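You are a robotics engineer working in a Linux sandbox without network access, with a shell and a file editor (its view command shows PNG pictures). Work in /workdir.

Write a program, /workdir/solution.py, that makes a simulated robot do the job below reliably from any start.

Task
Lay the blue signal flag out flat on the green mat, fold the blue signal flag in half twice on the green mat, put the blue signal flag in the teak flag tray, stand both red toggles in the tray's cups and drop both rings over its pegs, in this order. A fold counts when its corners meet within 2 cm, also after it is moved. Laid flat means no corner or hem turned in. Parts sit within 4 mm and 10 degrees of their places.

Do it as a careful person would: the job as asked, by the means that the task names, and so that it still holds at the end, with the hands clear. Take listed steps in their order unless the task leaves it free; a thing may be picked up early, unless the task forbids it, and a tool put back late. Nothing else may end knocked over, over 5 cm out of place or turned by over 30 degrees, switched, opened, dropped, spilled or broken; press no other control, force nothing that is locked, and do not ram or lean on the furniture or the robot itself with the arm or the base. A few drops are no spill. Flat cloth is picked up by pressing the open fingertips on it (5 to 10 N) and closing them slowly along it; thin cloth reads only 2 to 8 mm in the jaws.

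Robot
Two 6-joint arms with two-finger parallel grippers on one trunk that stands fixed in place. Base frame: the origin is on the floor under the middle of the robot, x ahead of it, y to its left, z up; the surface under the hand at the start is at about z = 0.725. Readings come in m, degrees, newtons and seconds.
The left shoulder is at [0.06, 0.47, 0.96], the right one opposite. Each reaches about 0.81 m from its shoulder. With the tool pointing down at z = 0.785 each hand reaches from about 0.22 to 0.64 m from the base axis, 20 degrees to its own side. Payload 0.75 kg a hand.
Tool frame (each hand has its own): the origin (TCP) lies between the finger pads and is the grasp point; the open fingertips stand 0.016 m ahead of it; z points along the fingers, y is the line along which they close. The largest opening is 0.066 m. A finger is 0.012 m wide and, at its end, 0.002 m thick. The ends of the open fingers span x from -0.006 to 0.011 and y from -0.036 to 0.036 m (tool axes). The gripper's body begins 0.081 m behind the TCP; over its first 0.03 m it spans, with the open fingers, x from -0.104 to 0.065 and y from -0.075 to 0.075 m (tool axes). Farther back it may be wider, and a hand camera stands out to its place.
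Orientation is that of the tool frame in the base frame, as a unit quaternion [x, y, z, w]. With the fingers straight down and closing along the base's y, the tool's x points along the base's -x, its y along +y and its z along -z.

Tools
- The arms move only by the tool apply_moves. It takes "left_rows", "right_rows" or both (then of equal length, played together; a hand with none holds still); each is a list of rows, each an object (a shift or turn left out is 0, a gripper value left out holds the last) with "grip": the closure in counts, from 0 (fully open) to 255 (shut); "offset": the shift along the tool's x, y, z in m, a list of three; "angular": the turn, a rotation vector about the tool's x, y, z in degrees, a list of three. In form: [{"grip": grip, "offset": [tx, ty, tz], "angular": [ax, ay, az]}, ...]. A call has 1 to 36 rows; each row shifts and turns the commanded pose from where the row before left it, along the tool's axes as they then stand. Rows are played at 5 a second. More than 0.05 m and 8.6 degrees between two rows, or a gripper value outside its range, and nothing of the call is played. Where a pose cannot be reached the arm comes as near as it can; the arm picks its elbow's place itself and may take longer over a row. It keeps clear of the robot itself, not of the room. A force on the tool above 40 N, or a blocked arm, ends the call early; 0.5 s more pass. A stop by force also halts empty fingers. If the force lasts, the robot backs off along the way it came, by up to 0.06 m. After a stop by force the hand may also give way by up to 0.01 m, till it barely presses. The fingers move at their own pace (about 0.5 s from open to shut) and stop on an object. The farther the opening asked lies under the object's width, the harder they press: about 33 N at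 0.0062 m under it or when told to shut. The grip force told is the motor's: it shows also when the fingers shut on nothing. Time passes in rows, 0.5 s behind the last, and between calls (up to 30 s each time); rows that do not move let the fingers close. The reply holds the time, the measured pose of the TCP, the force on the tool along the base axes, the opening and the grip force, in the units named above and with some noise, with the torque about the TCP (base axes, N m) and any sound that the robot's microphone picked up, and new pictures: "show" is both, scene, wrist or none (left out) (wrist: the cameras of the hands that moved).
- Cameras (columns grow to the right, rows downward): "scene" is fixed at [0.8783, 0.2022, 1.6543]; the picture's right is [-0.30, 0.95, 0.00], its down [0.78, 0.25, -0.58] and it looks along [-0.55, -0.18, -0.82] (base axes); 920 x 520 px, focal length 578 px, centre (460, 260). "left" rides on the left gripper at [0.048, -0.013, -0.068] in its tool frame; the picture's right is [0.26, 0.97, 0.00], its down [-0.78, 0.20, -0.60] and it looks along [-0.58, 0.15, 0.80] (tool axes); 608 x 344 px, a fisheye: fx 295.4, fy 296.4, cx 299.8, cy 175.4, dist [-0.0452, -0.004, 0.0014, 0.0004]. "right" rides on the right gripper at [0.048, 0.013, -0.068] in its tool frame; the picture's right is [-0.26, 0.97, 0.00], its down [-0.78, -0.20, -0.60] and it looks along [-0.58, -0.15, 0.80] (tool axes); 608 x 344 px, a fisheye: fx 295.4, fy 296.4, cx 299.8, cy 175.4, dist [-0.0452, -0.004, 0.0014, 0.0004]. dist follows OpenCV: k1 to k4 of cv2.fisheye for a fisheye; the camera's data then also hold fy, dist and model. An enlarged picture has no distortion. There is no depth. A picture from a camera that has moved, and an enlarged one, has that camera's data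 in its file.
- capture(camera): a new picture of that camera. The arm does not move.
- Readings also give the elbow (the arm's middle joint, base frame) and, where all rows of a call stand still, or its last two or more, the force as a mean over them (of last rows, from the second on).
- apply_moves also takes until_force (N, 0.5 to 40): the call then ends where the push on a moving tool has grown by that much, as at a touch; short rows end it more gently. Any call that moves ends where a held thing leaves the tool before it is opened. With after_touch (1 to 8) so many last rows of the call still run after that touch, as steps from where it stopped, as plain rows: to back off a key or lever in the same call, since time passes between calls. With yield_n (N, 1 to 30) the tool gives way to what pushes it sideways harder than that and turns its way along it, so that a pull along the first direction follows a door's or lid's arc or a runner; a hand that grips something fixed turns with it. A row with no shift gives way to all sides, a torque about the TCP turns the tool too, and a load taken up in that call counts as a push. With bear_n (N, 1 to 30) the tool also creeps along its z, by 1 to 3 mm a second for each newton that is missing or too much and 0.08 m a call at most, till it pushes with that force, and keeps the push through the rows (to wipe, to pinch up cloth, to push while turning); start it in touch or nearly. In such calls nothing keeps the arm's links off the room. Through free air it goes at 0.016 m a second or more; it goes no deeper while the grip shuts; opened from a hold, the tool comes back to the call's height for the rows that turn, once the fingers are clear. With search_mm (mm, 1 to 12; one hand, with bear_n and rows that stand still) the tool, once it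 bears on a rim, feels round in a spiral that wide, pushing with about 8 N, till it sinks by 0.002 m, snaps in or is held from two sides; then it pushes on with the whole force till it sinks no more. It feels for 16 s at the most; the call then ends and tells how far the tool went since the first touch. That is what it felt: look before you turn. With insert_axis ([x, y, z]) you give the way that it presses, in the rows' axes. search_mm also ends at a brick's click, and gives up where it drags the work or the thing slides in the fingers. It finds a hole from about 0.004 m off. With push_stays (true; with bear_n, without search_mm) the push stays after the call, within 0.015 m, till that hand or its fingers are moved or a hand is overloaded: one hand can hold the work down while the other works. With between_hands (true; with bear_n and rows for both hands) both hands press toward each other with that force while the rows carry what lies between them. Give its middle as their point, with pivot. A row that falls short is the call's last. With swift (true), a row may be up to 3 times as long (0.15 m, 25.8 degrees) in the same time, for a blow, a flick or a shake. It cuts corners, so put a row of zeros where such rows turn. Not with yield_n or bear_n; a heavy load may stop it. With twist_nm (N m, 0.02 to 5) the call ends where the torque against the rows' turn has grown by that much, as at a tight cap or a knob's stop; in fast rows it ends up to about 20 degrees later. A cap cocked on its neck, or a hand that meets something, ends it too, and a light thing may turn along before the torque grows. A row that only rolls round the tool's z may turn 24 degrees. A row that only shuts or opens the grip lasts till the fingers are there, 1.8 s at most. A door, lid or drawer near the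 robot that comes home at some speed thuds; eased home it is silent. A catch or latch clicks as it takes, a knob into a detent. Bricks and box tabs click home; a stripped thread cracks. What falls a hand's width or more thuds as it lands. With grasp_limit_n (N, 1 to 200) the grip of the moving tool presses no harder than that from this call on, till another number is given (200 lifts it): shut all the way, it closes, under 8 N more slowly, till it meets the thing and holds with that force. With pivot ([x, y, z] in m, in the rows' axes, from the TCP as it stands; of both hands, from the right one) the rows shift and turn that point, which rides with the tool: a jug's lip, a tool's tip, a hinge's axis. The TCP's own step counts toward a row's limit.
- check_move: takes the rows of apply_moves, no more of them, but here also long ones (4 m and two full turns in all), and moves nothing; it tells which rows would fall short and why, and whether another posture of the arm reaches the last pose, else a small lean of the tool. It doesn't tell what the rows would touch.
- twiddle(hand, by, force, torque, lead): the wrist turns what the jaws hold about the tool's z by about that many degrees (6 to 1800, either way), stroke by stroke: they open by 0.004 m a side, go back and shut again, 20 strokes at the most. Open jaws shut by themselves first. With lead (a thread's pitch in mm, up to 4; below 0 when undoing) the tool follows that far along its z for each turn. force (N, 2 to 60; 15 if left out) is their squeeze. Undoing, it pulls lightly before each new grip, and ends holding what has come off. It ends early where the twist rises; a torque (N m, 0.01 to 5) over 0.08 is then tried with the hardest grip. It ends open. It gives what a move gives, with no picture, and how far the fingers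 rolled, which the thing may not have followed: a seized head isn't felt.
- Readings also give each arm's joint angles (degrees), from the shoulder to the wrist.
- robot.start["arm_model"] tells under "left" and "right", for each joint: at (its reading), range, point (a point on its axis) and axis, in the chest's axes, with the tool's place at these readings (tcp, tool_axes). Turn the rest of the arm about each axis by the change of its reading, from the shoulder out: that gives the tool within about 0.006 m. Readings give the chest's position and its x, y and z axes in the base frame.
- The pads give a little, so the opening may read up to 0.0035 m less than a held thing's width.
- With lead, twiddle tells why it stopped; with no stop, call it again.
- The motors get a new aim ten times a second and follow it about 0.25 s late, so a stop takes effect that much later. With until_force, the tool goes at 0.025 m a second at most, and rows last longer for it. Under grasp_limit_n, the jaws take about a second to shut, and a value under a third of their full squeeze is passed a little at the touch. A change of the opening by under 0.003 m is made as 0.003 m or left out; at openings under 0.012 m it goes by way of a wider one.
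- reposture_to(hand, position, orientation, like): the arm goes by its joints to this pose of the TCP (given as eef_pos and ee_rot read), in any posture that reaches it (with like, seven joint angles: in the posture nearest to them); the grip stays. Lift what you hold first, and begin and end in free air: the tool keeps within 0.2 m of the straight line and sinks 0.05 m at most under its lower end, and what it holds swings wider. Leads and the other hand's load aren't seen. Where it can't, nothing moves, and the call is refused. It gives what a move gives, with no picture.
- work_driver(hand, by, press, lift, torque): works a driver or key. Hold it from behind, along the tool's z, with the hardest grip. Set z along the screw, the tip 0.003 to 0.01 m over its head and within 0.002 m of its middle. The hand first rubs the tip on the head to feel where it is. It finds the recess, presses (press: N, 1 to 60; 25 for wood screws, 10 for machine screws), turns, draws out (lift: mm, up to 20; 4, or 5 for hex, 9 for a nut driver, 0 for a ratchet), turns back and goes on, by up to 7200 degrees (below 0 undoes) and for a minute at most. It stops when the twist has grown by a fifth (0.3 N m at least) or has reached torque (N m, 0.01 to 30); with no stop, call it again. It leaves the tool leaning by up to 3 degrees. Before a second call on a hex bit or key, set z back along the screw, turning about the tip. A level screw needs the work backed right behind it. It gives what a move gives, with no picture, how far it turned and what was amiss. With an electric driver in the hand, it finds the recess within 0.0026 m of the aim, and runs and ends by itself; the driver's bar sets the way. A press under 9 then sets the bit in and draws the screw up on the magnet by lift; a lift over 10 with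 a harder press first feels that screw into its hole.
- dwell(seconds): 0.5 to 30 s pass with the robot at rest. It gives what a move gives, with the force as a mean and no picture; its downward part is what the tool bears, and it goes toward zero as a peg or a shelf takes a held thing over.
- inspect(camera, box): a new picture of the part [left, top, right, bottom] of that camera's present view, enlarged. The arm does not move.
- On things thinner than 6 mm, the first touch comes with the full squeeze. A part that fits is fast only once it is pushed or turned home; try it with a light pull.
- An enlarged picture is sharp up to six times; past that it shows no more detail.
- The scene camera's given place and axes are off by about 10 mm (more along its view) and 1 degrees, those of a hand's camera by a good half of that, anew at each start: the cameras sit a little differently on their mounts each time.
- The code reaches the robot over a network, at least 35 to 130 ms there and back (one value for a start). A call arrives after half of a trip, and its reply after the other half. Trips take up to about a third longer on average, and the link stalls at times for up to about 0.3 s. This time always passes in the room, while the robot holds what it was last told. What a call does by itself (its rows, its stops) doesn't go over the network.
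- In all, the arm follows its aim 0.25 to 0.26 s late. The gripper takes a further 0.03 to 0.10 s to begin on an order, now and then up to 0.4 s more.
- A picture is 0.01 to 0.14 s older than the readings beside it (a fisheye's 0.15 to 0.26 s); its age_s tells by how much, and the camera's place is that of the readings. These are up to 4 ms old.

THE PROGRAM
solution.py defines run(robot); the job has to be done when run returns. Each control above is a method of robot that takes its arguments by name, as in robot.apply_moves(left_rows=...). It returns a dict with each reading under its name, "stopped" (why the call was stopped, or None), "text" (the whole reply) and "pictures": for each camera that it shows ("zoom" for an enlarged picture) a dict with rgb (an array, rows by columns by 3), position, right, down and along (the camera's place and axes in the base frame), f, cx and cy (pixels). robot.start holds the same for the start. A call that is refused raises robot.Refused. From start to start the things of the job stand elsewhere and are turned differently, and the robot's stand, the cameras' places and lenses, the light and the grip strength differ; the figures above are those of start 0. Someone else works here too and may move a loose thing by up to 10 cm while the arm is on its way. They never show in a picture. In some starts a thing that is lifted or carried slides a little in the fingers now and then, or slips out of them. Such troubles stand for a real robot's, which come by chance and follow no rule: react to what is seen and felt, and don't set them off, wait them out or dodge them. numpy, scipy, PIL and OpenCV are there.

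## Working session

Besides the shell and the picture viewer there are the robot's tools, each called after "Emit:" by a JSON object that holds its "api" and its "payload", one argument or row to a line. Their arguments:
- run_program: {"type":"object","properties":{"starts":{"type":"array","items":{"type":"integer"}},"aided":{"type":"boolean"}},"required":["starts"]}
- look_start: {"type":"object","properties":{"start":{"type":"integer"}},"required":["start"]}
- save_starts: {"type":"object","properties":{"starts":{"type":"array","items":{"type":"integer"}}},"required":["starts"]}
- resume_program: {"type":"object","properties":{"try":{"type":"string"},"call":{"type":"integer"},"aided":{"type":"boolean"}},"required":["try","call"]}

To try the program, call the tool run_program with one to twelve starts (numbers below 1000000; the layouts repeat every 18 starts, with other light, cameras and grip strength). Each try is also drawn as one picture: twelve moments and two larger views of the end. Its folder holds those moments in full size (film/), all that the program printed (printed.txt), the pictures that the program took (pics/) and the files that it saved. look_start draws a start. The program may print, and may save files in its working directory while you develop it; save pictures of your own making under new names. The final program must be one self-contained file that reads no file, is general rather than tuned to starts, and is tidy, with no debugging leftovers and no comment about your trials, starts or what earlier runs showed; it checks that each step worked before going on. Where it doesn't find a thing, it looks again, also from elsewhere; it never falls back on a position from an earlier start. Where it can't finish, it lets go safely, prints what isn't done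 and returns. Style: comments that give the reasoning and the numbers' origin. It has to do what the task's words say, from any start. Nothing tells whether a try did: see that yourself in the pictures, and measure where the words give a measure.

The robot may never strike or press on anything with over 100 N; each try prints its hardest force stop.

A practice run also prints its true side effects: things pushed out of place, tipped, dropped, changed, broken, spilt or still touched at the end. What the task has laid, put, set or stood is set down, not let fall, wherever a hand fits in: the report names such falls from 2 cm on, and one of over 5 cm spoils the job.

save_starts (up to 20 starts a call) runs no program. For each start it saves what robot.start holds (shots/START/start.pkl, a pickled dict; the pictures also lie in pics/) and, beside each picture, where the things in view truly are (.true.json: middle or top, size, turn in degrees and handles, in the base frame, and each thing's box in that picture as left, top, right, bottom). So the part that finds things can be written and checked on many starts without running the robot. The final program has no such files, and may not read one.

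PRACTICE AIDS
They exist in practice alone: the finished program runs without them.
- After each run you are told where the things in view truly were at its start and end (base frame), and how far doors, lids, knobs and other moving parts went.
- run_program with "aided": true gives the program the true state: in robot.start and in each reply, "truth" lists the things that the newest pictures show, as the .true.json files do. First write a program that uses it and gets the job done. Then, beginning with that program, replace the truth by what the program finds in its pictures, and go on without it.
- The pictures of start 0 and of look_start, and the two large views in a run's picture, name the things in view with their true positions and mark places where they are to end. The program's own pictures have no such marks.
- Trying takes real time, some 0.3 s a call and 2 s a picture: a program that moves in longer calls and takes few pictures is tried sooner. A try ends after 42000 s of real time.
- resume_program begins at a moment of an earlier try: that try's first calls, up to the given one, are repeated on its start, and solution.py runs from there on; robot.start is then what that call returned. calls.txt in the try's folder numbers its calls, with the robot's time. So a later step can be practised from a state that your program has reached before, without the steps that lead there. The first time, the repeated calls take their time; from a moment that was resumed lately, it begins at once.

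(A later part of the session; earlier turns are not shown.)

```bash
cd /workdir; cat src/25_clear.py src/30_calib.py src/40_touch.py; echo -----; cat dev/devtools.py dev/build.py dev/fake.py
```

```text
# ---------------------------------------------------------------- reach and clearance

PLATFORM = np.array([0.18, 0.835])     # front and top of the robot's own platform, as pictured
# The hand as boxes (low corner, high corner) in tool axes, measured in pictures:
# rail, body and wrist, stalk, the box on it, and the camera.
HAND_BOXES = np.array([
    [[-0.028, -0.076, -0.100], [0.028, 0.076, -0.074]],
    [[-0.030, -0.028, -0.225], [0.030, 0.028, -0.074]],
    [[-0.070, -0.020, -0.140], [-0.030, 0.020, -0.100]],
    [[-0.110, -0.026, -0.138], [-0.064, 0.026, -0.094]],
    [[0.028, -0.026, -0.094], [0.063, 0.026, -0.066]]])


def finger_points(opening):
    """Points along the edges of both fingers, which widen and thicken from tip to root."""
    return np.array([[0.0025 + sx * (0.006 + 0.022 * s), sy * (opening / 2 + t * (0.002 + 0.025 * s)),
                      TIP - 0.075 * s]
                     for s in np.linspace(0, 1, 9) for sx in (-1, 1) for sy in (-1, 1) for t in (0, 1)])


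BODY_POINTS = np.array([low + share * (high - low) for low, high in HAND_BOXES
                        for share in itertools.product(np.linspace(0, 1, 4), repeat=3)])


def platform_gap(T):
    p = apply(T, BODY_POINTS)
    return np.maximum(p[:, 0] - PLATFORM[0], p[:, 2] - PLATFORM[1]).min()


def hand_gap(A, B):
    """The least distance between the bodies of two hands."""
    def one_way(T):
        p = apply(T, BODY_POINTS)[:, None]
        out = np.maximum(HAND_BOXES[:, 0] - p, p - HAND_BOXES[:, 1])
        return np.linalg.norm(np.maximum(out, 0), axis=-1).min()
    return min(one_way(inverse(A) @ B), one_way(inverse(B) @ A))
# ---------------------------------------------------------------- calibration on the mat

# The corner of each open fingertip that is nearest to the hand camera, in tool axes.
TIP_CORNERS = np.array([[0.0085, -0.0334, TIP], [0.0085, 0.0334, TIP]])


class Mat:
    """The mat's rectangle: middle x, y and turn. Its axes are ahead and to the left."""

    def __init__(self, x, y, yaw):
        self.place = np.array([x, y, yaw], float)

    @property
    def pose(self):
        return frame(turn(UP * self.place[2]), at(self.place, TABLE))

    @property
    def corners(self):
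        signs = np.array([[-1, -1], [1, -1], [1, 1], [-1, 1]])
        return apply(self.pose, np.c_[signs * MAT / 2, np.zeros(4)])


def find_mat(view):
    """The mat as the smallest rectangle round its green, or None."""
    plan = Plan(view, (0.5, 0.0), np.array([0.35, 0.6]), TABLE, 0.003)
    rgb = smooth(plan.rgb)
    parts = blobs(closed(opened(is_green(rgb), 1) | is_blue(rgb), 3))
    if not parts:
        return None
    green = plan.points[parts[0] & is_green(rgb)][:, :2].astype(np.float32)
    if len(green) < 1000:
        return None
    middle, size, angle = cv2.minAreaRect(green)
    if np.abs(np.sort(size) - MAT).max() > 0.06:
        return None
    return Mat(*middle, np.radians(wrapped(angle + (90 if size[0] > size[1] else 0), 180)))


class MatEdges:
    """The points of one picture where green borders on the grey table."""

    def __init__(self, view):
        self.view = view
        rgb = smooth(view.rgb)
        p, n = edges(rgb[..., 0] + rgb[..., 2], 5)
        inside, outside = sample(rgb, p - 3.5 * n) + 1, sample(rgb, p + 3.5 * n) + 1
        # The table is 1.44 times as bright as the mat in green, and a further 1.23 and
        # 1.19 times in red and blue, whatever the camera's colour cast.
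        gain = outside / inside
        gain[:, ::2] /= gain[:, 1:2]
        keep = np.all(np.abs(gain - [1.24, 1.46, 1.19]) < [0.11, 0.22, 0.08], axis=1)
        self.p, self.n, self.table = p[keep][::3], n[keep][::3], outside[keep][::3]
        self.rays = view.own_rays(self.p)
        self.side = np.full(len(self.p), -1)

    def angles(self, corners):
        """The angle by which each point's ray misses each side of the mat."""
        a = apply(inverse(self.view.pose), corners)
        return self.rays @ unit(np.cross(a, np.roll(a, -1, 0))).T

    def match(self, corners, tolerance):
        """Give each point the side of the mat that it runs along, if it is near enough."""
        here, out, along = (self.view.on_level(self.p + d, TABLE)
                            for d in (0, self.n, self.n[:, ::-1] * [-1, 1]))
        sides = np.roll(corners, -1, 0) - corners
        reach = (here @ sides.T - np.sum(corners * sides, 1)) / np.sum(sides ** 2, 1)
        fits = ((np.abs(unit(along - here) @ unit(sides).T) > 0.93) & (np.abs(reach - 0.5) < 0.6)
                & ((out - here) @ np.cross(sides, UP).T > 0))
        miss = np.where(fits, np.abs(self.angles(corners)), np.inf)
        self.side = np.where(miss.min(1, initial=np.inf) < tolerance, miss.argmin(1), -1)

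    def misses(self, corners):
        used = self.side >= 0
        return self.angles(corners)[used, self.side[used]] * 300       # in pixels of a hand camera


def fit_line(points):
    """A line through 2-D points as (normal, offset)."""
    middle = points.mean(0)
    normal = np.linalg.svd(points - middle, full_matrices=False)[2][1]
    return normal, normal @ middle


def find_fingertips(views):
    """Pixels of the two fingertip corners, and the mask of the open fingers.

    Over pictures from several poses only the fingers stay black throughout.
    """
    value = smooth(np.max([v.rgb for v in views], axis=0).max(2), 0.8)
    dark, light = np.percentile(value, 15), np.percentile(value[:100, 200:400], 10)
    black = value < (dark + light) / 2
    rim, normal = edges(value, 8)
    rim = rim[sample(value, rim - 3 * normal) < (dark + light) / 2]
    tips = []
    # The fingers reach in from both sides; their corners are the extremes up and inward.
    for inward, columns in ((1, slice(120, 300)), (-1, slice(300, 490))):
        window = np.zeros_like(black)
        window[:, columns] = opened(black, 1)[:, columns]
        fingers = blobs(window, 2000)
        if not fingers:
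            return None, black
        p = np.argwhere(fingers[0])[:, ::-1]
        way = unit([0.6 * inward, -1])
        corner = p[np.argmax(p @ way)]
        off = rim - corner
        near = np.abs(np.linalg.norm(off, axis=1) - 9) < 5
        flank = off @ [way[1], -way[0]] > 0
        if min(np.sum(near & flank), np.sum(near & ~flank)) < 5:
            return None, black
        normals, offsets = zip(fit_line(rim[near & flank]), fit_line(rim[near & ~flank]))
        tips.append(np.linalg.solve(normals, offsets))
    return np.array(tips), black


def adjust(rig, mat, seen, fingertips):
    """Fit the mat's place, the joint offsets and the camera mounts to all that was seen."""
    # Each unknown with how far it is expected to be off (m and radians); the
    # figures for joints and mounts follow the robot's data sheet.
    hand_mount = [0.012] * 3 + [0.006] * 3
    unknowns = [(mat, "place", [1.0] * 3), (rig.scene, "mount", [0.02] * 3 + [0.012] * 3)]
    for arm in rig.arms:
        unknowns += [(arm, "offsets", [0.015] * 3 + [0.04] * 3), (arm, "mount", hand_mount)]
    spread = np.concatenate([s for _, _, s in unknowns])
    guess = np.r_[mat.place, np.zeros(len(spread) - 3)]

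    def misses(x):
        rest = x * spread + guess
        for owner, name, s in unknowns:
            setattr(owner, name, rest[:len(s)])
            rest = rest[len(s):]
        corners, out = mat.corners, [x]
        for e in seen:
            e.view.place()
            # Play in the joints moves a whole picture, so its points count as a few only.
            out.append(e.misses(corners) * 0.5)
        for view, tool, pixels in fingertips:
            camera = inverse(tool) @ view.told @ nudge(view.owner.mount)
            ahead = unit(apply(inverse(camera), TIP_CORNERS))
            out.append(np.tile((ahead - view.own_rays(pixels)).ravel() * 300, 4))
        return np.concatenate(out)

    x = (np.concatenate([getattr(o, n) for o, n, _ in unknowns]) - guess) / spread
    for tolerance in (0.16, 0.06, 0.02, 0.008):
        misses(x)
        for e in seen:
            e.match(mat.corners, tolerance)
        x = least_squares(misses, x, loss="soft_l1", x_scale="jac", max_nfev=12).x
    misses(x)


# Poses from which the left hand looks at the mat (the right one mirrors them):
# x, y from the mat's middle line, z, yaw, lean, roll. They differ in every joint,
# so that each joint's offset shows, and they span the places where the hand works.
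CALIBRATION_POSES = [
    (0.32, 0.17, 1.00, -10, -15, 0),
    (0.29, 0.16, 0.85, 20, -5, -15),
    (0.30, 0.20, 0.84, -40, 20, 5),
    (0.42, 0.18, 0.85, -125, 0, 0),
    (0.42, 0.21, 0.96, -95, -10, -10),
    (0.45, 0.36, 0.90, -115, 5, 15),
    (0.30, 0.38, 0.85, -65, 10, -10),
]


def calibrate(rig):
    """Find the mat, and with it the true poses of both hands and of all cameras."""
    scene = View(rig.robot.start["pictures"]["scene"], rig.scene)
    mat = find_mat(scene)
    seen, fingertips = [MatEdges(scene)], []
    for x, y, z, yaw, lean, roll in CALIBRATION_POSES:
        poses = {arm: frame(attitude(arm.side * yaw, lean, arm.side * roll),
                            [x, mat.place[1] + arm.side * y, z]) for arm in rig.arms}
        reply = rig.move(poses, 0.23, rest=2, show="wrist")
        seen += [MatEdges(View(reply["pictures"][arm.name], arm, arm.joints)) for arm in rig.arms]
    for arm in rig.arms:
        views = [e.view for e in seen if e.view.owner is arm]
        pixels, arm.fingers = find_fingertips(views)
        fingertips.append((views[-1], arm.told, pixels))
    adjust(rig, mat, seen, fingertips)
    for camera in [rig.scene] + rig.arms:
        table = np.vstack([e.table[e.side >= 0] for e in seen if e.view.owner is camera])
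        camera.balance = np.median(table[:, 1:2] / table, axis=0)
    return mat
# ---------------------------------------------------------------- handling cloth

def lifted(poses, height):
    return {arm: shifted(T, UP * height) for arm, T in poses.items()}


def resting(T):
    """The pose raised so that the lowest edge of leaning fingertips is where their middle was."""
    return shifted(T, -UP * min(x * T[2, 0] for x in (-0.0035, 0.0085)))


def press(rig, goals, force, opening=JAW, clear=0.005, within=0.0012):
    """Set the fingertips down on their goals, from so far above, and bear on them."""
    goals = {arm: resting(T) for arm, T in goals.items()}
    rig.move(lifted(goals, clear + 0.025), 0.2, jaws={arm: opening for arm in goals})
    rig.move(lifted(goals, clear), 0.05, free=False)
    logarm(rig,'down',lifted(goals,clear))
    rig.settle(lifted(goals, clear), within, tries=3, level=True)
    rig.move(lifted(goals, 0.0005), 0.03, free=False)
    logarm(rig,'touch',goals)
    bear(rig, {arm: force for arm in goals})
    logarm(rig,'bear',goals)


def bear(rig, forces):
    """Push straight down until each hand feels its force."""
    asked = dict(forces)
    for _ in range(4):
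        rig.run({arm: [arm.joints] * 2 for arm in forces}, rest=1,
                push={arm: -UP * f for arm, f in asked.items()})
        # On the way down the joints' friction adds about 2 N to the reading.
        felt = {arm: arm.force[2] - 2.0 for arm in forces}
        log('   felt',[round(f,1) for f in felt.values()],[round(f,1) for f in asked.values()])
        if all(-0.2 < felt[arm] / f - 1 < 0.7 for arm, f in forces.items()):
            return
        for arm, f in forces.items():
            asked[arm] = np.clip(asked[arm] + 0.5 * (f - felt[arm]), 0.6 * f, 1.6 * f)


def slope(arm):
    """How far the line between the fingertips is off level, in radians."""
    return np.arcsin(arm.pose[2, 1])


def levelling(arm, aim=0.0):
    """The command that brings the slope to its aim by the wrist alone and leaves it at ease."""
    T, axes, _ = arm.chain(arm.joints + arm.offsets)
    step = np.linalg.solve(axes[3:].T, (aim - slope(arm)) * unit(np.cross(T[:3, 1], UP)))
    lead = step + STICTION[3:] * np.clip(step / 0.003, -1, 1)
    return np.r_[arm.command[:3], (arm.joints + arm.bend(arm.joints, arm.push))[3:] + lead]


def stroke(rig, arms, openings, force, aims=None):
    """Slide the bearing fingertips through these openings, in stages, levelling as they go."""
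    for stage in openings:
        for _ in range(3):
            commands = {arm: [levelling(arm, aims[arm] if aims else 0.0)] * len(stage) for arm in arms}
            reply = rig.play(commands, {arm: [255 * (1 - w / JAW) for w in stage] for arm in arms})
            log('   stroke',stage,[f"{a.name[0]} {np.degrees(slope(a)):.2f} z{(tips_of(a.pose)[2]-TABLE)*1000:.1f} F{a.force[2]:.0f} w{a.width*1000:.1f}" for a in arms],(reply['stopped'] or '')[:60])
            if not reply["stopped"]:
                break
            # The cloth creeping under the pads can read as a slip, which ends the call and the push.
            for arm in arms:
                arm.push = np.zeros(3)
            stage = stage[-1:] if len(stage) < 3 else [w for w in stage if w < max(a.width for a in arms)] or stage[-1:]
            bear(rig, {arm: force for arm in arms})


SHUTTING = [[JAW], [0.060], [0.053], [0.043], [0.03, 0.016, 0, 0]]


def pinch(rig, arms, force, aims=None):
    """Shut the jaws along the cloth. Steps of 12 mm are slow enough and keep the grip firm."""
    stroke(rig, arms, SHUTTING, force, aims)


def drag(rig, goals, force, speed=0.05):
    """Slide the bearing fingertips to new places; the cloth goes with them."""
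    ways = {arm: (tips_of(T) - tips_of(arm.pose)) * [1, 1, 0] for arm, T in goals.items()}
    push = {arm: force * (0.5 * d / (np.linalg.norm(d) + 0.004) - UP) for arm, d in ways.items()}
    rig.move({arm: tips_at(at(tips_of(T), tips_of(arm.pose)[2]), T[:3, :3])
              for arm, T in goals.items()}, speed, push=push)
    logarm(rig,'drag',goals)


class Bar:
    """The hands that hold one fold, moved as if they were joined by a bar."""

    def __init__(self, poses, way):
        self.poses, self.way = poses, way
        self.middle = at(np.mean([tips_of(T) for T in poses.values()], axis=0), TABLE)

    def at(self, xy, height, swing=0.0, tilt=0.0, lean=0.0):
        """Poses with the bar swung about the vertical, and the fingers tilted to trail."""
        R = turn(UP * np.radians(swing)) @ turn(np.cross(UP, self.way) * np.radians(tilt))
        move = frame(R, at(xy, TABLE + height)) @ frame(np.eye(3), -self.middle)
        more = turn([0, -np.radians(lean), 0])
        return {arm: move @ tips_at(tips_of(T), T[:3, :3] @ more) for arm, T in self.poses.items()}

    def path(self, stations):
        poses = [self.at(*s) for s in stations]
        return {arm: [p[arm] for p in poses] for arm in self.poses}
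-----
import pickle, os, time, traceback
np.set_printoptions(suppress=True,linewidth=200,precision=4)
_f=open("log.txt","w")
def log(*a):
    _f.write(" ".join(str(i) for i in a)+"\n"); _f.flush()
def thing(r,name): return [t for t in r.get('truth',[]) if t['name']==name]
def logflag(rig,tag=''):
    f=thing(rig.reply,'blue signal flag')
    if f: f=f[0]; log('   flag',tag,f['own_corners'],'open',f['lies_open'],'top',f['top_z'])
    return f
def logarm(rig,tag,goals=None):
    for a in goals or rig.arms:
        log(f"{tag:9s}{a.name[0]} t{rig.reply['t']:.1f} tip",tips_of(a.pose).round(4),'err',((tips_of(a.pose)-tips_of(goals[a]))*1000).round(1) if goals else '','F',a.force,'w',a.width,rig.reply[a.name+'_grasp_force'],rig.reply['stopped'] or '')
def save_cal(rig,mat,name='cal.pkl'):
    pickle.dump(dict(bal=[c.balance for c in [rig.scene]+rig.arms],fingers=[a.fingers for a in rig.arms],mat=mat.place,scene=rig.scene.mount,arms={a.name:(a.offsets,a.mount,a.command,a.grip) for a in rig.arms}),open(name,'wb'))
def load_cal(rig,name,cmd=False):
    d=pickle.load(open(name,'rb')); rig.scene.mount=d['scene']
    for c,b in zip([rig.scene]+rig.arms,d['bal']): c.balance=b
    for a,f in zip(rig.arms,d['fingers']): a.fingers=f
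    for a in rig.arms:
        a.offsets,a.mount=d['arms'][a.name][:2]
        if cmd: a.command,a.grip=d['arms'][a.name][2:]
    return Mat(*d['mat'])

_n=[0]
def snap(rig,tag,c=(0.42,0.02),half=0.26,z=TABLE):
    P=rig.scene_view.pixels(np.array([[c[0]+a*half*0.8,c[1]+b*half,z] for a in(-1,1) for b in(-1,1)]))
    v=rig.look(rig.scene,np.r_[np.maximum(P.min(0),0),np.minimum(P.max(0),[919,519])])
    keep(v,tag); return v
def keep(v,tag):
    _n[0]+=1; cv2.imwrite(f's{_n[0]:02d}_{tag}.jpg',np.clip(v.rgb[...,::-1],0,255).astype(np.uint8))
START=int(os.getcwd().split('start')[-1].split('_')[0])
"""build.py [experiment.py]: solution.py = src/*.py (+ dev helpers + experiment)"""
import sys,glob
s='\n\n'.join(open(f).read() for f in sorted(glob.glob('/workdir/src/*.py')))
open('/workdir/dev/sol.py','w').write(s)
if len(sys.argv)>1: s+='\n\n'+open('/workdir/dev/devtools.py').read()+'\n\n'+'\n\n'.join(open(f).read() for f in sys.argv[1:])
open('/workdir/solution.py','w').write(s)
compile(s,'solution.py','exec')
"""A kinematic stand-in for syntax/reach checks: replays pictures, moves perfectly."""
import pickle,sys,os,numpy as np,json
from scipy.spatial.transform import Rotation as Rot
class Fake:
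    class Refused(Exception): pass
    def __init__(s,start):
        s.start=pickle.load(open(f'/workdir/shots/{start}/start.pkl','rb')); s.start['truth']=json.load(open(f'/workdir/shots/{start}/pics/000_scene.true.json'))['things']; s.r=dict(s.start)
    def apply_moves(s,**k):
        r=dict(s.r)
        for h in('left','right'):
            p=np.array(r[h+'_eef_pos']);R=Rot.from_quat(r[h+'_ee_rot']);rows=k.get(h+'_rows',[]); assert len(rows)<=36
            for w in rows:
                assert np.linalg.norm(w['offset'])<=0.05*(3 if k.get('swift') else 1) and np.linalg.norm(w['angular'])<=8.6*(3 if k.get('swift') else 1) and 0<=w.get('grip',0)<=255,w
                p=p+R.apply(w['offset']);R=R*Rot.from_rotvec(w['angular'],degrees=True); r['t']+=0.2/len([x for x in k if x.endswith('rows')])
                a=s.arms[h]; q,ok=a.solve(s.S.frame(R.as_matrix(),p),np.radians(r[h+'_joint angles'])[a.real]); 
                if not ok: print('unreachable',h,p)
                J=np.zeros(7);J[a.real]=np.degrees(q);r[h+'_joint angles']=J
                if 'grip' in w: r[h+'_grip_width']=0.066*(1-w['grip']/255)
            r[h+'_eef_pos']=p;r[h+'_ee_rot']=R.as_quat(); r[h+'_ft_force']=[0,0,s.arms[h].felt]
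        r['t']+=0.5; s.r=r; return r
    def capture(s,camera): return s.r
    def inspect(s,camera,box): return {'pictures':{'zoom':s.start['pictures'][camera]}}
if __name__=='__main__':
    st=int(sys.argv[1]); d=f'/tmp/fake_start{st}'; os.makedirs(d,exist_ok=True); os.chdir(d); sys.path.insert(0,'/workdir')
    import solution as S
    f=Fake(st%18); f.S=S; f.arms={h:S.Arm(h,f.start) for h in('left','right')}
    for a in f.arms.values(): a.felt=0
    S.STIFFNESS=S.STIFFNESS*1e4; S.STICTION=S.STICTION*1e-3; S.bear=lambda *a:None
    def cal(rig):
        for a in rig.arms: a.fingers=None
        return S.Mat(*f.start['truth'][1]['top'][:2],0)
    S.FAKE=True; S.calibrate=cal; S.load_cal=lambda rig,*a,**k: cal(rig); S.run(f); print('t',f.r['t'])
```

```bash
cd /workdir; python3 dev/build.py dev/xcommon.py dev/x13.py
```

```text
(no output)
```

Emit:
{"api": "run_program", "payload": {
  "starts": [0,18,36,54,72,90,108,126,144,162,180,198],
  "aided": true
}}

```text
start 0: the program ran to its end; ended at 192 s after 169 calls; force stops 0; side effects: none; picture: runs/016_start0/film.png
truly, at the start (base frame, m): blue signal flag middle [0.416, 0.02, 0.732], its own corners [[0.277, 0.141, 0.725], [0.268, -0.113, 0.736], [0.568, -0.105, 0.725], [0.572, 0.09, 0.727]], 63% lying open; green mat top [0.415, 0.005, 0.725], turned -90.0 degrees; teak flag tray inside top [0.408, -0.359, 0.731], turned -66.0 degrees; teak flag tray middle [0.385, -0.369, 0.741], turned -66.0 degrees; flag toggle middle [0.268, 0.445, 0.747], turned 27.0 degrees; halyard ring middle [0.282, 0.4, 0.735], turned -65.0 degrees; flag toggle middle [0.329, 0.341, 0.756], turned -42.0 degrees; halyard ring middle [0.374, 0.336, 0.737], turned -177.0 degrees; toggle board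 middle [0.314, 0.325, 0.733], turned -98.0 degrees
truly, at the end (base frame, m): blue signal flag middle [0.383, -0.371, 0.735], its own corners [[0.293, -0.331, 0.738], [0.294, -0.32, 0.731], [0.308, -0.31, 0.731], [0.29, -0.325, 0.731]], 21% lying open; green mat top [0.415, 0.005, 0.725], turned -90.0 degrees; teak flag tray inside top [0.408, -0.359, 0.731], turned -66.0 degrees; teak flag tray middle [0.385, -0.369, 0.741], turned -66.0 degrees; flag toggle middle [0.268, 0.445, 0.747], turned 27.0 degrees; halyard ring middle [0.282, 0.4, 0.735], turned -65.0 degrees; flag toggle middle [0.329, 0.341, 0.756], turned -42.0 degrees; halyard ring middle [0.374, 0.336, 0.737], turned -177.0 degrees; toggle board middle [0.314, 0.325, 0.733], turned -98.0 degrees

start 18: the program ran to its end; ended at 171 s after 137 calls; force stops 0; side effects: none; picture: runs/016_start18/film.png
truly, at the start (base frame, m): blue signal flag middle [0.416, 0.02, 0.732], its own corners [[0.277, 0.141, 0.725], [0.268, -0.113, 0.736], [0.568, -0.105, 0.725], [0.572, 0.09, 0.727]], 63% lying open; green mat top [0.415, 0.005, 0.725], turned -90.0 degrees; teak flag tray inside top [0.408, -0.359, 0.731], turned -66.0 degrees; teak flag tray middle [0.385, -0.369, 0.741], turned -66.0 degrees; flag toggle middle [0.268, 0.445, 0.747], turned 27.0 degrees; halyard ring middle [0.282, 0.4, 0.735], turned -65.0 degrees; flag toggle middle [0.329, 0.341, 0.756], turned -42.0 degrees; halyard ring middle [0.374, 0.336, 0.737], turned -177.0 degrees; toggle board middle [0.314, 0.325, 0.733], turned -98.0 degrees
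truly, at the end (base frame, m): blue signal flag middle [0.292, -0.099, 0.731], its own corners [[0.248, -0.05, 0.732], [0.31, -0.019, 0.725], [0.272, 0.006, 0.725], [0.259, -0.041, 0.752]], 22% lying open; green mat top [0.415, 0.005, 0.725], turned -90.0 degrees; teak flag tray inside top [0.408, -0.359, 0.731], turned -66.0 degrees; teak flag tray middle [0.385, -0.369, 0.741], turned -66.0 degrees; flag toggle middle [0.268, 0.445, 0.747], turned 27.0 degrees; halyard ring middle [0.282, 0.4, 0.735], turned -65.0 degrees; flag toggle middle [0.329, 0.341, 0.756], turned -42.0 degrees; halyard ring middle [0.374, 0.336, 0.737], turned -177.0 degrees; toggle board middle [0.314, 0.325, 0.733], turned -98.0 degrees

start 36: the program ran to its end; ended at 184 s after 154 calls; force stops 0; side effects: none; picture: runs/016_start36/film.png
truly, at the start (base frame, m): blue signal flag middle [0.416, 0.02, 0.732], its own corners [[0.277, 0.141, 0.725], [0.268, -0.113, 0.736], [0.568, -0.105, 0.725], [0.572, 0.09, 0.727]], 63% lying open; green mat top [0.415, 0.005, 0.725], turned -90.0 degrees; teak flag tray inside top [0.408, -0.359, 0.731], turned -66.0 degrees; teak flag tray middle [0.385, -0.369, 0.741], turned -66.0 degrees; flag toggle middle [0.268, 0.445, 0.747], turned 27.0 degrees; halyard ring middle [0.282, 0.4, 0.735], turned -65.0 degrees; flag toggle middle [0.329, 0.341, 0.756], turned -42.0 degrees; halyard ring middle [0.374, 0.336, 0.737], turned -177.0 degrees; toggle board middle [0.314, 0.325, 0.733], turned -98.0 degrees
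truly, at the end (base frame, m): blue signal flag middle [0.397, -0.363, 0.735], its own corners [[0.313, -0.313, 0.749], [0.312, -0.302, 0.731], [0.295, -0.311, 0.731], [0.363, -0.312, 0.734]], 21% lying open; green mat top [0.415, 0.005, 0.725], turned -90.0 degrees; teak flag tray inside top [0.408, -0.359, 0.731], turned -66.0 degrees; teak flag tray middle [0.385, -0.369, 0.741], turned -66.0 degrees; flag toggle middle [0.268, 0.445, 0.747], turned 27.0 degrees; halyard ring middle [0.282, 0.4, 0.735], turned -65.0 degrees; flag toggle middle [0.329, 0.341, 0.756], turned -42.0 degrees; halyard ring middle [0.374, 0.336, 0.737], turned -177.0 degrees; toggle board middle [0.314, 0.325, 0.733], turned -98.0 degrees

start 54: the program ran to its end; ended at 155 s after 126 calls; force stops 0; side effects: none; picture: runs/016_start54/film.png
truly, at the start (base frame, m): blue signal flag middle [0.416, 0.02, 0.732], its own corners [[0.277, 0.141, 0.725], [0.268, -0.113, 0.736], [0.568, -0.105, 0.725], [0.572, 0.09, 0.727]], 63% lying open; green mat top [0.415, 0.005, 0.725], turned -90.0 degrees; teak flag tray inside top [0.408, -0.359, 0.731], turned -66.0 degrees; teak flag tray middle [0.385, -0.369, 0.741], turned -66.0 degrees; flag toggle middle [0.268, 0.445, 0.747], turned 27.0 degrees; halyard ring middle [0.282, 0.4, 0.735], turned -65.0 degrees; flag toggle middle [0.329, 0.341, 0.756], turned -42.0 degrees; halyard ring middle [0.374, 0.336, 0.737], turned -177.0 degrees; toggle board middle [0.314, 0.325, 0.733], turned -98.0 degrees
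truly, at the end (base frame, m): blue signal flag middle [0.4, -0.365, 0.735], its own corners [[0.313, -0.306, 0.733], [0.315, -0.313, 0.731], [0.304, -0.319, 0.731], [0.305, -0.308, 0.731]], 20% lying open; green mat top [0.415, 0.005, 0.725], turned -90.0 degrees; teak flag tray inside top [0.408, -0.359, 0.731], turned -66.0 degrees; teak flag tray middle [0.385, -0.369, 0.741], turned -66.0 degrees; flag toggle middle [0.268, 0.445, 0.747], turned 27.0 degrees; halyard ring middle [0.282, 0.4, 0.735], turned -65.0 degrees; flag toggle middle [0.329, 0.341, 0.756], turned -42.0 degrees; halyard ring middle [0.374, 0.336, 0.737], turned -177.0 degrees; toggle board middle [0.314, 0.325, 0.733], turned -98.0 degrees

start 72: the program ran to its end; ended at 215 s after 170 calls; force stops 0; side effects: none; picture: runs/016_start72/film.png
truly, at the start (base frame, m): blue signal flag middle [0.416, 0.02, 0.732], its own corners [[0.277, 0.141, 0.725], [0.268, -0.113, 0.736], [0.568, -0.105, 0.725], [0.572, 0.09, 0.727]], 63% lying open; green mat top [0.415, 0.005, 0.725], turned -90.0 degrees; teak flag tray inside top [0.408, -0.359, 0.731], turned -66.0 degrees; teak flag tray middle [0.385, -0.369, 0.741], turned -66.0 degrees; flag toggle middle [0.268, 0.445, 0.747], turned 27.0 degrees; halyard ring middle [0.282, 0.4, 0.735], turned -65.0 degrees; flag toggle middle [0.329, 0.341, 0.756], turned -42.0 degrees; halyard ring middle [0.374, 0.336, 0.737], turned -177.0 degrees; toggle board middle [0.314, 0.325, 0.733], turned -98.0 degrees
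truly, at the end (base frame, m): blue signal flag middle [0.372, -0.247, 0.742], its own corners [[0.393, -0.083, 0.745], [0.375, -0.255, 0.74], [0.464, -0.43, 0.748], [0.395, -0.09, 0.746]], 30% lying open; green mat top [0.415, 0.005, 0.725], turned -90.0 degrees; teak flag tray inside top [0.408, -0.359, 0.731], turned -66.0 degrees; teak flag tray middle [0.385, -0.369, 0.741], turned -66.0 degrees; flag toggle middle [0.268, 0.445, 0.747], turned 27.0 degrees; halyard ring middle [0.282, 0.4, 0.735], turned -65.0 degrees; flag toggle middle [0.329, 0.341, 0.756], turned -42.0 degrees; halyard ring middle [0.374, 0.336, 0.737], turned -177.0 degrees; toggle board middle [0.314, 0.325, 0.733], turned -98.0 degrees

start 90: the program ran to its end; ended at 183 s after 149 calls; force stops 0; side effects: none; picture: runs/016_start90/film.png
truly, at the start (base frame, m): blue signal flag middle [0.416, 0.02, 0.732], its own corners [[0.277, 0.141, 0.725], [0.268, -0.113, 0.736], [0.568, -0.105, 0.725], [0.572, 0.09, 0.727]], 63% lying open; green mat top [0.415, 0.005, 0.725], turned -90.0 degrees; teak flag tray inside top [0.408, -0.359, 0.731], turned -66.0 degrees; teak flag tray middle [0.385, -0.369, 0.741], turned -66.0 degrees; flag toggle middle [0.268, 0.445, 0.747], turned 27.0 degrees; halyard ring middle [0.282, 0.4, 0.735], turned -65.0 degrees; flag toggle middle [0.329, 0.341, 0.756], turned -42.0 degrees; halyard ring middle [0.374, 0.336, 0.737], turned -177.0 degrees; toggle board middle [0.314, 0.325, 0.733], turned -98.0 degrees
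truly, at the end (base frame, m): blue signal flag middle [0.402, -0.371, 0.736], its own corners [[0.365, -0.349, 0.779], [0.319, -0.329, 0.731], [0.308, -0.332, 0.732], [0.295, -0.327, 0.738]], 19% lying open; green mat top [0.415, 0.005, 0.725], turned -90.0 degrees; teak flag tray inside top [0.408, -0.359, 0.731], turned -66.0 degrees; teak flag tray middle [0.385, -0.369, 0.741], turned -66.0 degrees; flag toggle middle [0.268, 0.445, 0.747], turned 27.0 degrees; halyard ring middle [0.282, 0.4, 0.735], turned -65.0 degrees; flag toggle middle [0.329, 0.341, 0.756], turned -42.0 degrees; halyard ring middle [0.374, 0.336, 0.737], turned -177.0 degrees; toggle board middle [0.314, 0.325, 0.733], turned -98.0 degrees

start 108: the program ran to its end; ended at 224 s after 177 calls; force stops 1, the hardest at 40 N; side effects: none; picture: runs/016_start108/film.png
truly, at the start (base frame, m): blue signal flag middle [0.416, 0.02, 0.732], its own corners [[0.277, 0.141, 0.725], [0.268, -0.113, 0.736], [0.568, -0.105, 0.725], [0.572, 0.09, 0.727]], 63% lying open; green mat top [0.415, 0.005, 0.725], turned -90.0 degrees; teak flag tray inside top [0.408, -0.359, 0.731], turned -66.0 degrees; teak flag tray middle [0.385, -0.369, 0.741], turned -66.0 degrees; flag toggle middle [0.268, 0.445, 0.747], turned 27.0 degrees; halyard ring middle [0.282, 0.4, 0.735], turned -65.0 degrees; flag toggle middle [0.329, 0.341, 0.756], turned -42.0 degrees; halyard ring middle [0.374, 0.336, 0.737], turned -177.0 degrees; toggle board middle [0.314, 0.325, 0.733], turned -98.0 degrees
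truly, at the end (base frame, m): blue signal flag middle [0.325, 0.059, 0.728], its own corners [[0.363, 0.244, 0.737], [0.397, -0.124, 0.725], [0.379, -0.124, 0.728], [0.367, 0.232, 0.749]], 39% lying open; green mat top [0.415, 0.005, 0.725], turned -90.0 degrees; teak flag tray inside top [0.408, -0.359, 0.731], turned -66.0 degrees; teak flag tray middle [0.385, -0.369, 0.741], turned -66.0 degrees; flag toggle middle [0.268, 0.445, 0.747], turned 27.0 degrees; halyard ring middle [0.282, 0.4, 0.735], turned -65.0 degrees; flag toggle middle [0.329, 0.341, 0.756], turned -42.0 degrees; halyard ring middle [0.374, 0.336, 0.737], turned -177.0 degrees; toggle board middle [0.314, 0.325, 0.733], turned -98.0 degrees

start 126: the program ran to its end; ended at 221 s after 170 calls; force stops 1, the hardest at 43 N; side effects: none; picture: runs/016_start126/film.png
truly, at the start (base frame, m): blue signal flag middle [0.416, 0.02, 0.732], its own corners [[0.277, 0.141, 0.725], [0.268, -0.113, 0.736], [0.568, -0.105, 0.725], [0.572, 0.09, 0.727]], 63% lying open; green mat top [0.415, 0.005, 0.725], turned -90.0 degrees; teak flag tray inside top [0.408, -0.359, 0.731], turned -66.0 degrees; teak flag tray middle [0.385, -0.369, 0.741], turned -66.0 degrees; flag toggle middle [0.268, 0.445, 0.747], turned 27.0 degrees; halyard ring middle [0.282, 0.4, 0.735], turned -65.0 degrees; flag toggle middle [0.329, 0.341, 0.756], turned -42.0 degrees; halyard ring middle [0.374, 0.336, 0.737], turned -177.0 degrees; toggle board middle [0.314, 0.325, 0.733], turned -98.0 degrees
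truly, at the end (base frame, m): blue signal flag middle [0.365, -0.296, 0.736], its own corners [[0.337, -0.124, 0.725], [0.461, -0.441, 0.734], [0.469, -0.446, 0.746], [0.369, -0.116, 0.741]], 37% lying open; green mat top [0.415, 0.005, 0.725], turned -90.0 degrees; teak flag tray inside top [0.408, -0.359, 0.731], turned -66.0 degrees; teak flag tray middle [0.385, -0.369, 0.741], turned -66.0 degrees; flag toggle middle [0.268, 0.445, 0.747], turned 27.0 degrees; halyard ring middle [0.282, 0.4, 0.735], turned -65.0 degrees; flag toggle middle [0.329, 0.341, 0.756], turned -42.0 degrees; halyard ring middle [0.374, 0.336, 0.737], turned -177.0 degrees; toggle board middle [0.314, 0.325, 0.733], turned -98.0 degrees

start 144: the program ran to its end; ended at 205 s after 173 calls; force stops 2, the hardest at 41 N; side effects: none; picture: runs/016_start144/film.png
truly, at the start (base frame, m): blue signal flag middle [0.416, 0.02, 0.732], its own corners [[0.277, 0.141, 0.725], [0.268, -0.113, 0.736], [0.568, -0.105, 0.725], [0.572, 0.09, 0.727]], 63% lying open; green mat top [0.415, 0.005, 0.725], turned -90.0 degrees; teak flag tray inside top [0.408, -0.359, 0.731], turned -66.0 degrees; teak flag tray middle [0.385, -0.369, 0.741], turned -66.0 degrees; flag toggle middle [0.268, 0.445, 0.747], turned 27.0 degrees; halyard ring middle [0.282, 0.4, 0.735], turned -65.0 degrees; flag toggle middle [0.329, 0.341, 0.756], turned -42.0 degrees; halyard ring middle [0.374, 0.336, 0.737], turned -177.0 degrees; toggle board middle [0.314, 0.325, 0.733], turned -98.0 degrees
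truly, at the end (base frame, m): blue signal flag middle [0.309, 0.061, 0.729], its own corners [[0.345, 0.243, 0.738], [0.348, -0.107, 0.725], [0.391, -0.118, 0.725], [0.358, 0.242, 0.748]], 40% lying open; green mat top [0.415, 0.005, 0.725], turned -90.0 degrees; teak flag tray inside top [0.408, -0.359, 0.731], turned -66.0 degrees; teak flag tray middle [0.385, -0.369, 0.741], turned -66.0 degrees; flag toggle middle [0.268, 0.445, 0.747], turned 27.0 degrees; halyard ring middle [0.282, 0.4, 0.735], turned -65.0 degrees; flag toggle middle [0.329, 0.341, 0.756], turned -42.0 degrees; halyard ring middle [0.374, 0.336, 0.737], turned -177.0 degrees; toggle board middle [0.314, 0.325, 0.733], turned -98.0 degrees

start 162: the program ran to its end; ended at 199 s after 160 calls; force stops 1, the hardest at 40 N; side effects: none; picture: runs/016_start162/film.png
truly, at the start (base frame, m): blue signal flag middle [0.416, 0.02, 0.732], its own corners [[0.277, 0.141, 0.725], [0.268, -0.113, 0.736], [0.568, -0.105, 0.725], [0.572, 0.09, 0.727]], 63% lying open; green mat top [0.415, 0.005, 0.725], turned -90.0 degrees; teak flag tray inside top [0.408, -0.359, 0.731], turned -66.0 degrees; teak flag tray middle [0.385, -0.369, 0.741], turned -66.0 degrees; flag toggle middle [0.268, 0.445, 0.747], turned 27.0 degrees; halyard ring middle [0.282, 0.4, 0.735], turned -65.0 degrees; flag toggle middle [0.329, 0.341, 0.756], turned -42.0 degrees; halyard ring middle [0.374, 0.336, 0.737], turned -177.0 degrees; toggle board middle [0.314, 0.325, 0.733], turned -98.0 degrees
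truly, at the end (base frame, m): blue signal flag middle [0.409, -0.29, 0.746], its own corners [[0.418, -0.161, 0.744], [0.339, -0.355, 0.738], [0.388, -0.439, 0.731], [0.461, -0.188, 0.755]], 22% lying open; green mat top [0.415, 0.005, 0.725], turned -90.0 degrees; teak flag tray inside top [0.408, -0.359, 0.731], turned -66.0 degrees; teak flag tray middle [0.385, -0.369, 0.741], turned -66.0 degrees; flag toggle middle [0.268, 0.445, 0.747], turned 27.0 degrees; halyard ring middle [0.282, 0.412, 0.733], turned -69.0 degrees; flag toggle middle [0.329, 0.347, 0.756], turned -42.0 degrees; halyard ring middle [0.373, 0.341, 0.737], turned -178.0 degrees; toggle board middle [0.313, 0.332, 0.733], turned -99.0 degrees

start 180: the program ran to its end; ended at 156 s after 129 calls; force stops 0; side effects: none; picture: runs/016_start180/film.png
truly, at the start (base frame, m): blue signal flag middle [0.416, 0.02, 0.732], its own corners [[0.277, 0.141, 0.725], [0.268, -0.113, 0.736], [0.568, -0.105, 0.725], [0.572, 0.09, 0.727]], 63% lying open; green mat top [0.415, 0.005, 0.725], turned -90.0 degrees; teak flag tray inside top [0.408, -0.359, 0.731], turned -66.0 degrees; teak flag tray middle [0.385, -0.369, 0.741], turned -66.0 degrees; flag toggle middle [0.268, 0.445, 0.747], turned 27.0 degrees; halyard ring middle [0.282, 0.4, 0.735], turned -65.0 degrees; flag toggle middle [0.329, 0.341, 0.756], turned -42.0 degrees; halyard ring middle [0.374, 0.336, 0.737], turned -177.0 degrees; toggle board middle [0.314, 0.325, 0.733], turned -98.0 degrees
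truly, at the end (base frame, m): blue signal flag middle [0.386, -0.377, 0.735], its own corners [[0.314, -0.327, 0.755], [0.305, -0.306, 0.731], [0.315, -0.301, 0.731], [0.316, -0.317, 0.74]], 20% lying open; green mat top [0.415, 0.005, 0.725], turned -90.0 degrees; teak flag tray inside top [0.408, -0.359, 0.731], turned -66.0 degrees; teak flag tray middle [0.385, -0.369, 0.741], turned -66.0 degrees; flag toggle middle [0.268, 0.445, 0.747], turned 27.0 degrees; halyard ring middle [0.282, 0.4, 0.735], turned -65.0 degrees; flag toggle middle [0.329, 0.341, 0.756], turned -42.0 degrees; halyard ring middle [0.374, 0.336, 0.737], turned -177.0 degrees; toggle board middle [0.314, 0.325, 0.733], turned -98.0 degrees

start 198: the program ran to its end; ended at 229 s after 168 calls; force stops 1, the hardest at 41 N; side effects: none; picture: runs/016_start198/film.png
truly, at the start (base frame, m): blue signal flag middle [0.416, 0.02, 0.732], its own corners [[0.277, 0.141, 0.725], [0.268, -0.113, 0.736], [0.568, -0.105, 0.725], [0.572, 0.09, 0.727]], 63% lying open; green mat top [0.415, 0.005, 0.725], turned -90.0 degrees; teak flag tray inside top [0.408, -0.359, 0.731], turned -66.0 degrees; teak flag tray middle [0.385, -0.369, 0.741], turned -66.0 degrees; flag toggle middle [0.268, 0.445, 0.747], turned 27.0 degrees; halyard ring middle [0.282, 0.4, 0.735], turned -65.0 degrees; flag toggle middle [0.329, 0.341, 0.756], turned -42.0 degrees; halyard ring middle [0.374, 0.336, 0.737], turned -177.0 degrees; toggle board middle [0.314, 0.325, 0.733], turned -98.0 degrees
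truly, at the end (base frame, m): blue signal flag middle [0.366, -0.291, 0.737], its own corners [[0.36, -0.112, 0.748], [0.475, -0.421, 0.738], [0.458, -0.422, 0.735], [0.377, -0.157, 0.753]], 35% lying open; green mat top [0.415, 0.005, 0.725], turned -90.0 degrees; teak flag tray inside top [0.408, -0.359, 0.731], turned -66.0 degrees; teak flag tray middle [0.385, -0.369, 0.741], turned -66.0 degrees; flag toggle middle [0.268, 0.445, 0.747], turned 27.0 degrees; halyard ring middle [0.282, 0.4, 0.735], turned -65.0 degrees; flag toggle middle [0.329, 0.341, 0.756], turned -42.0 degrees; halyard ring middle [0.374, 0.336, 0.737], turned -177.0 degrees; toggle board middle [0.314, 0.325, 0.733], turned -98.0 degrees
```

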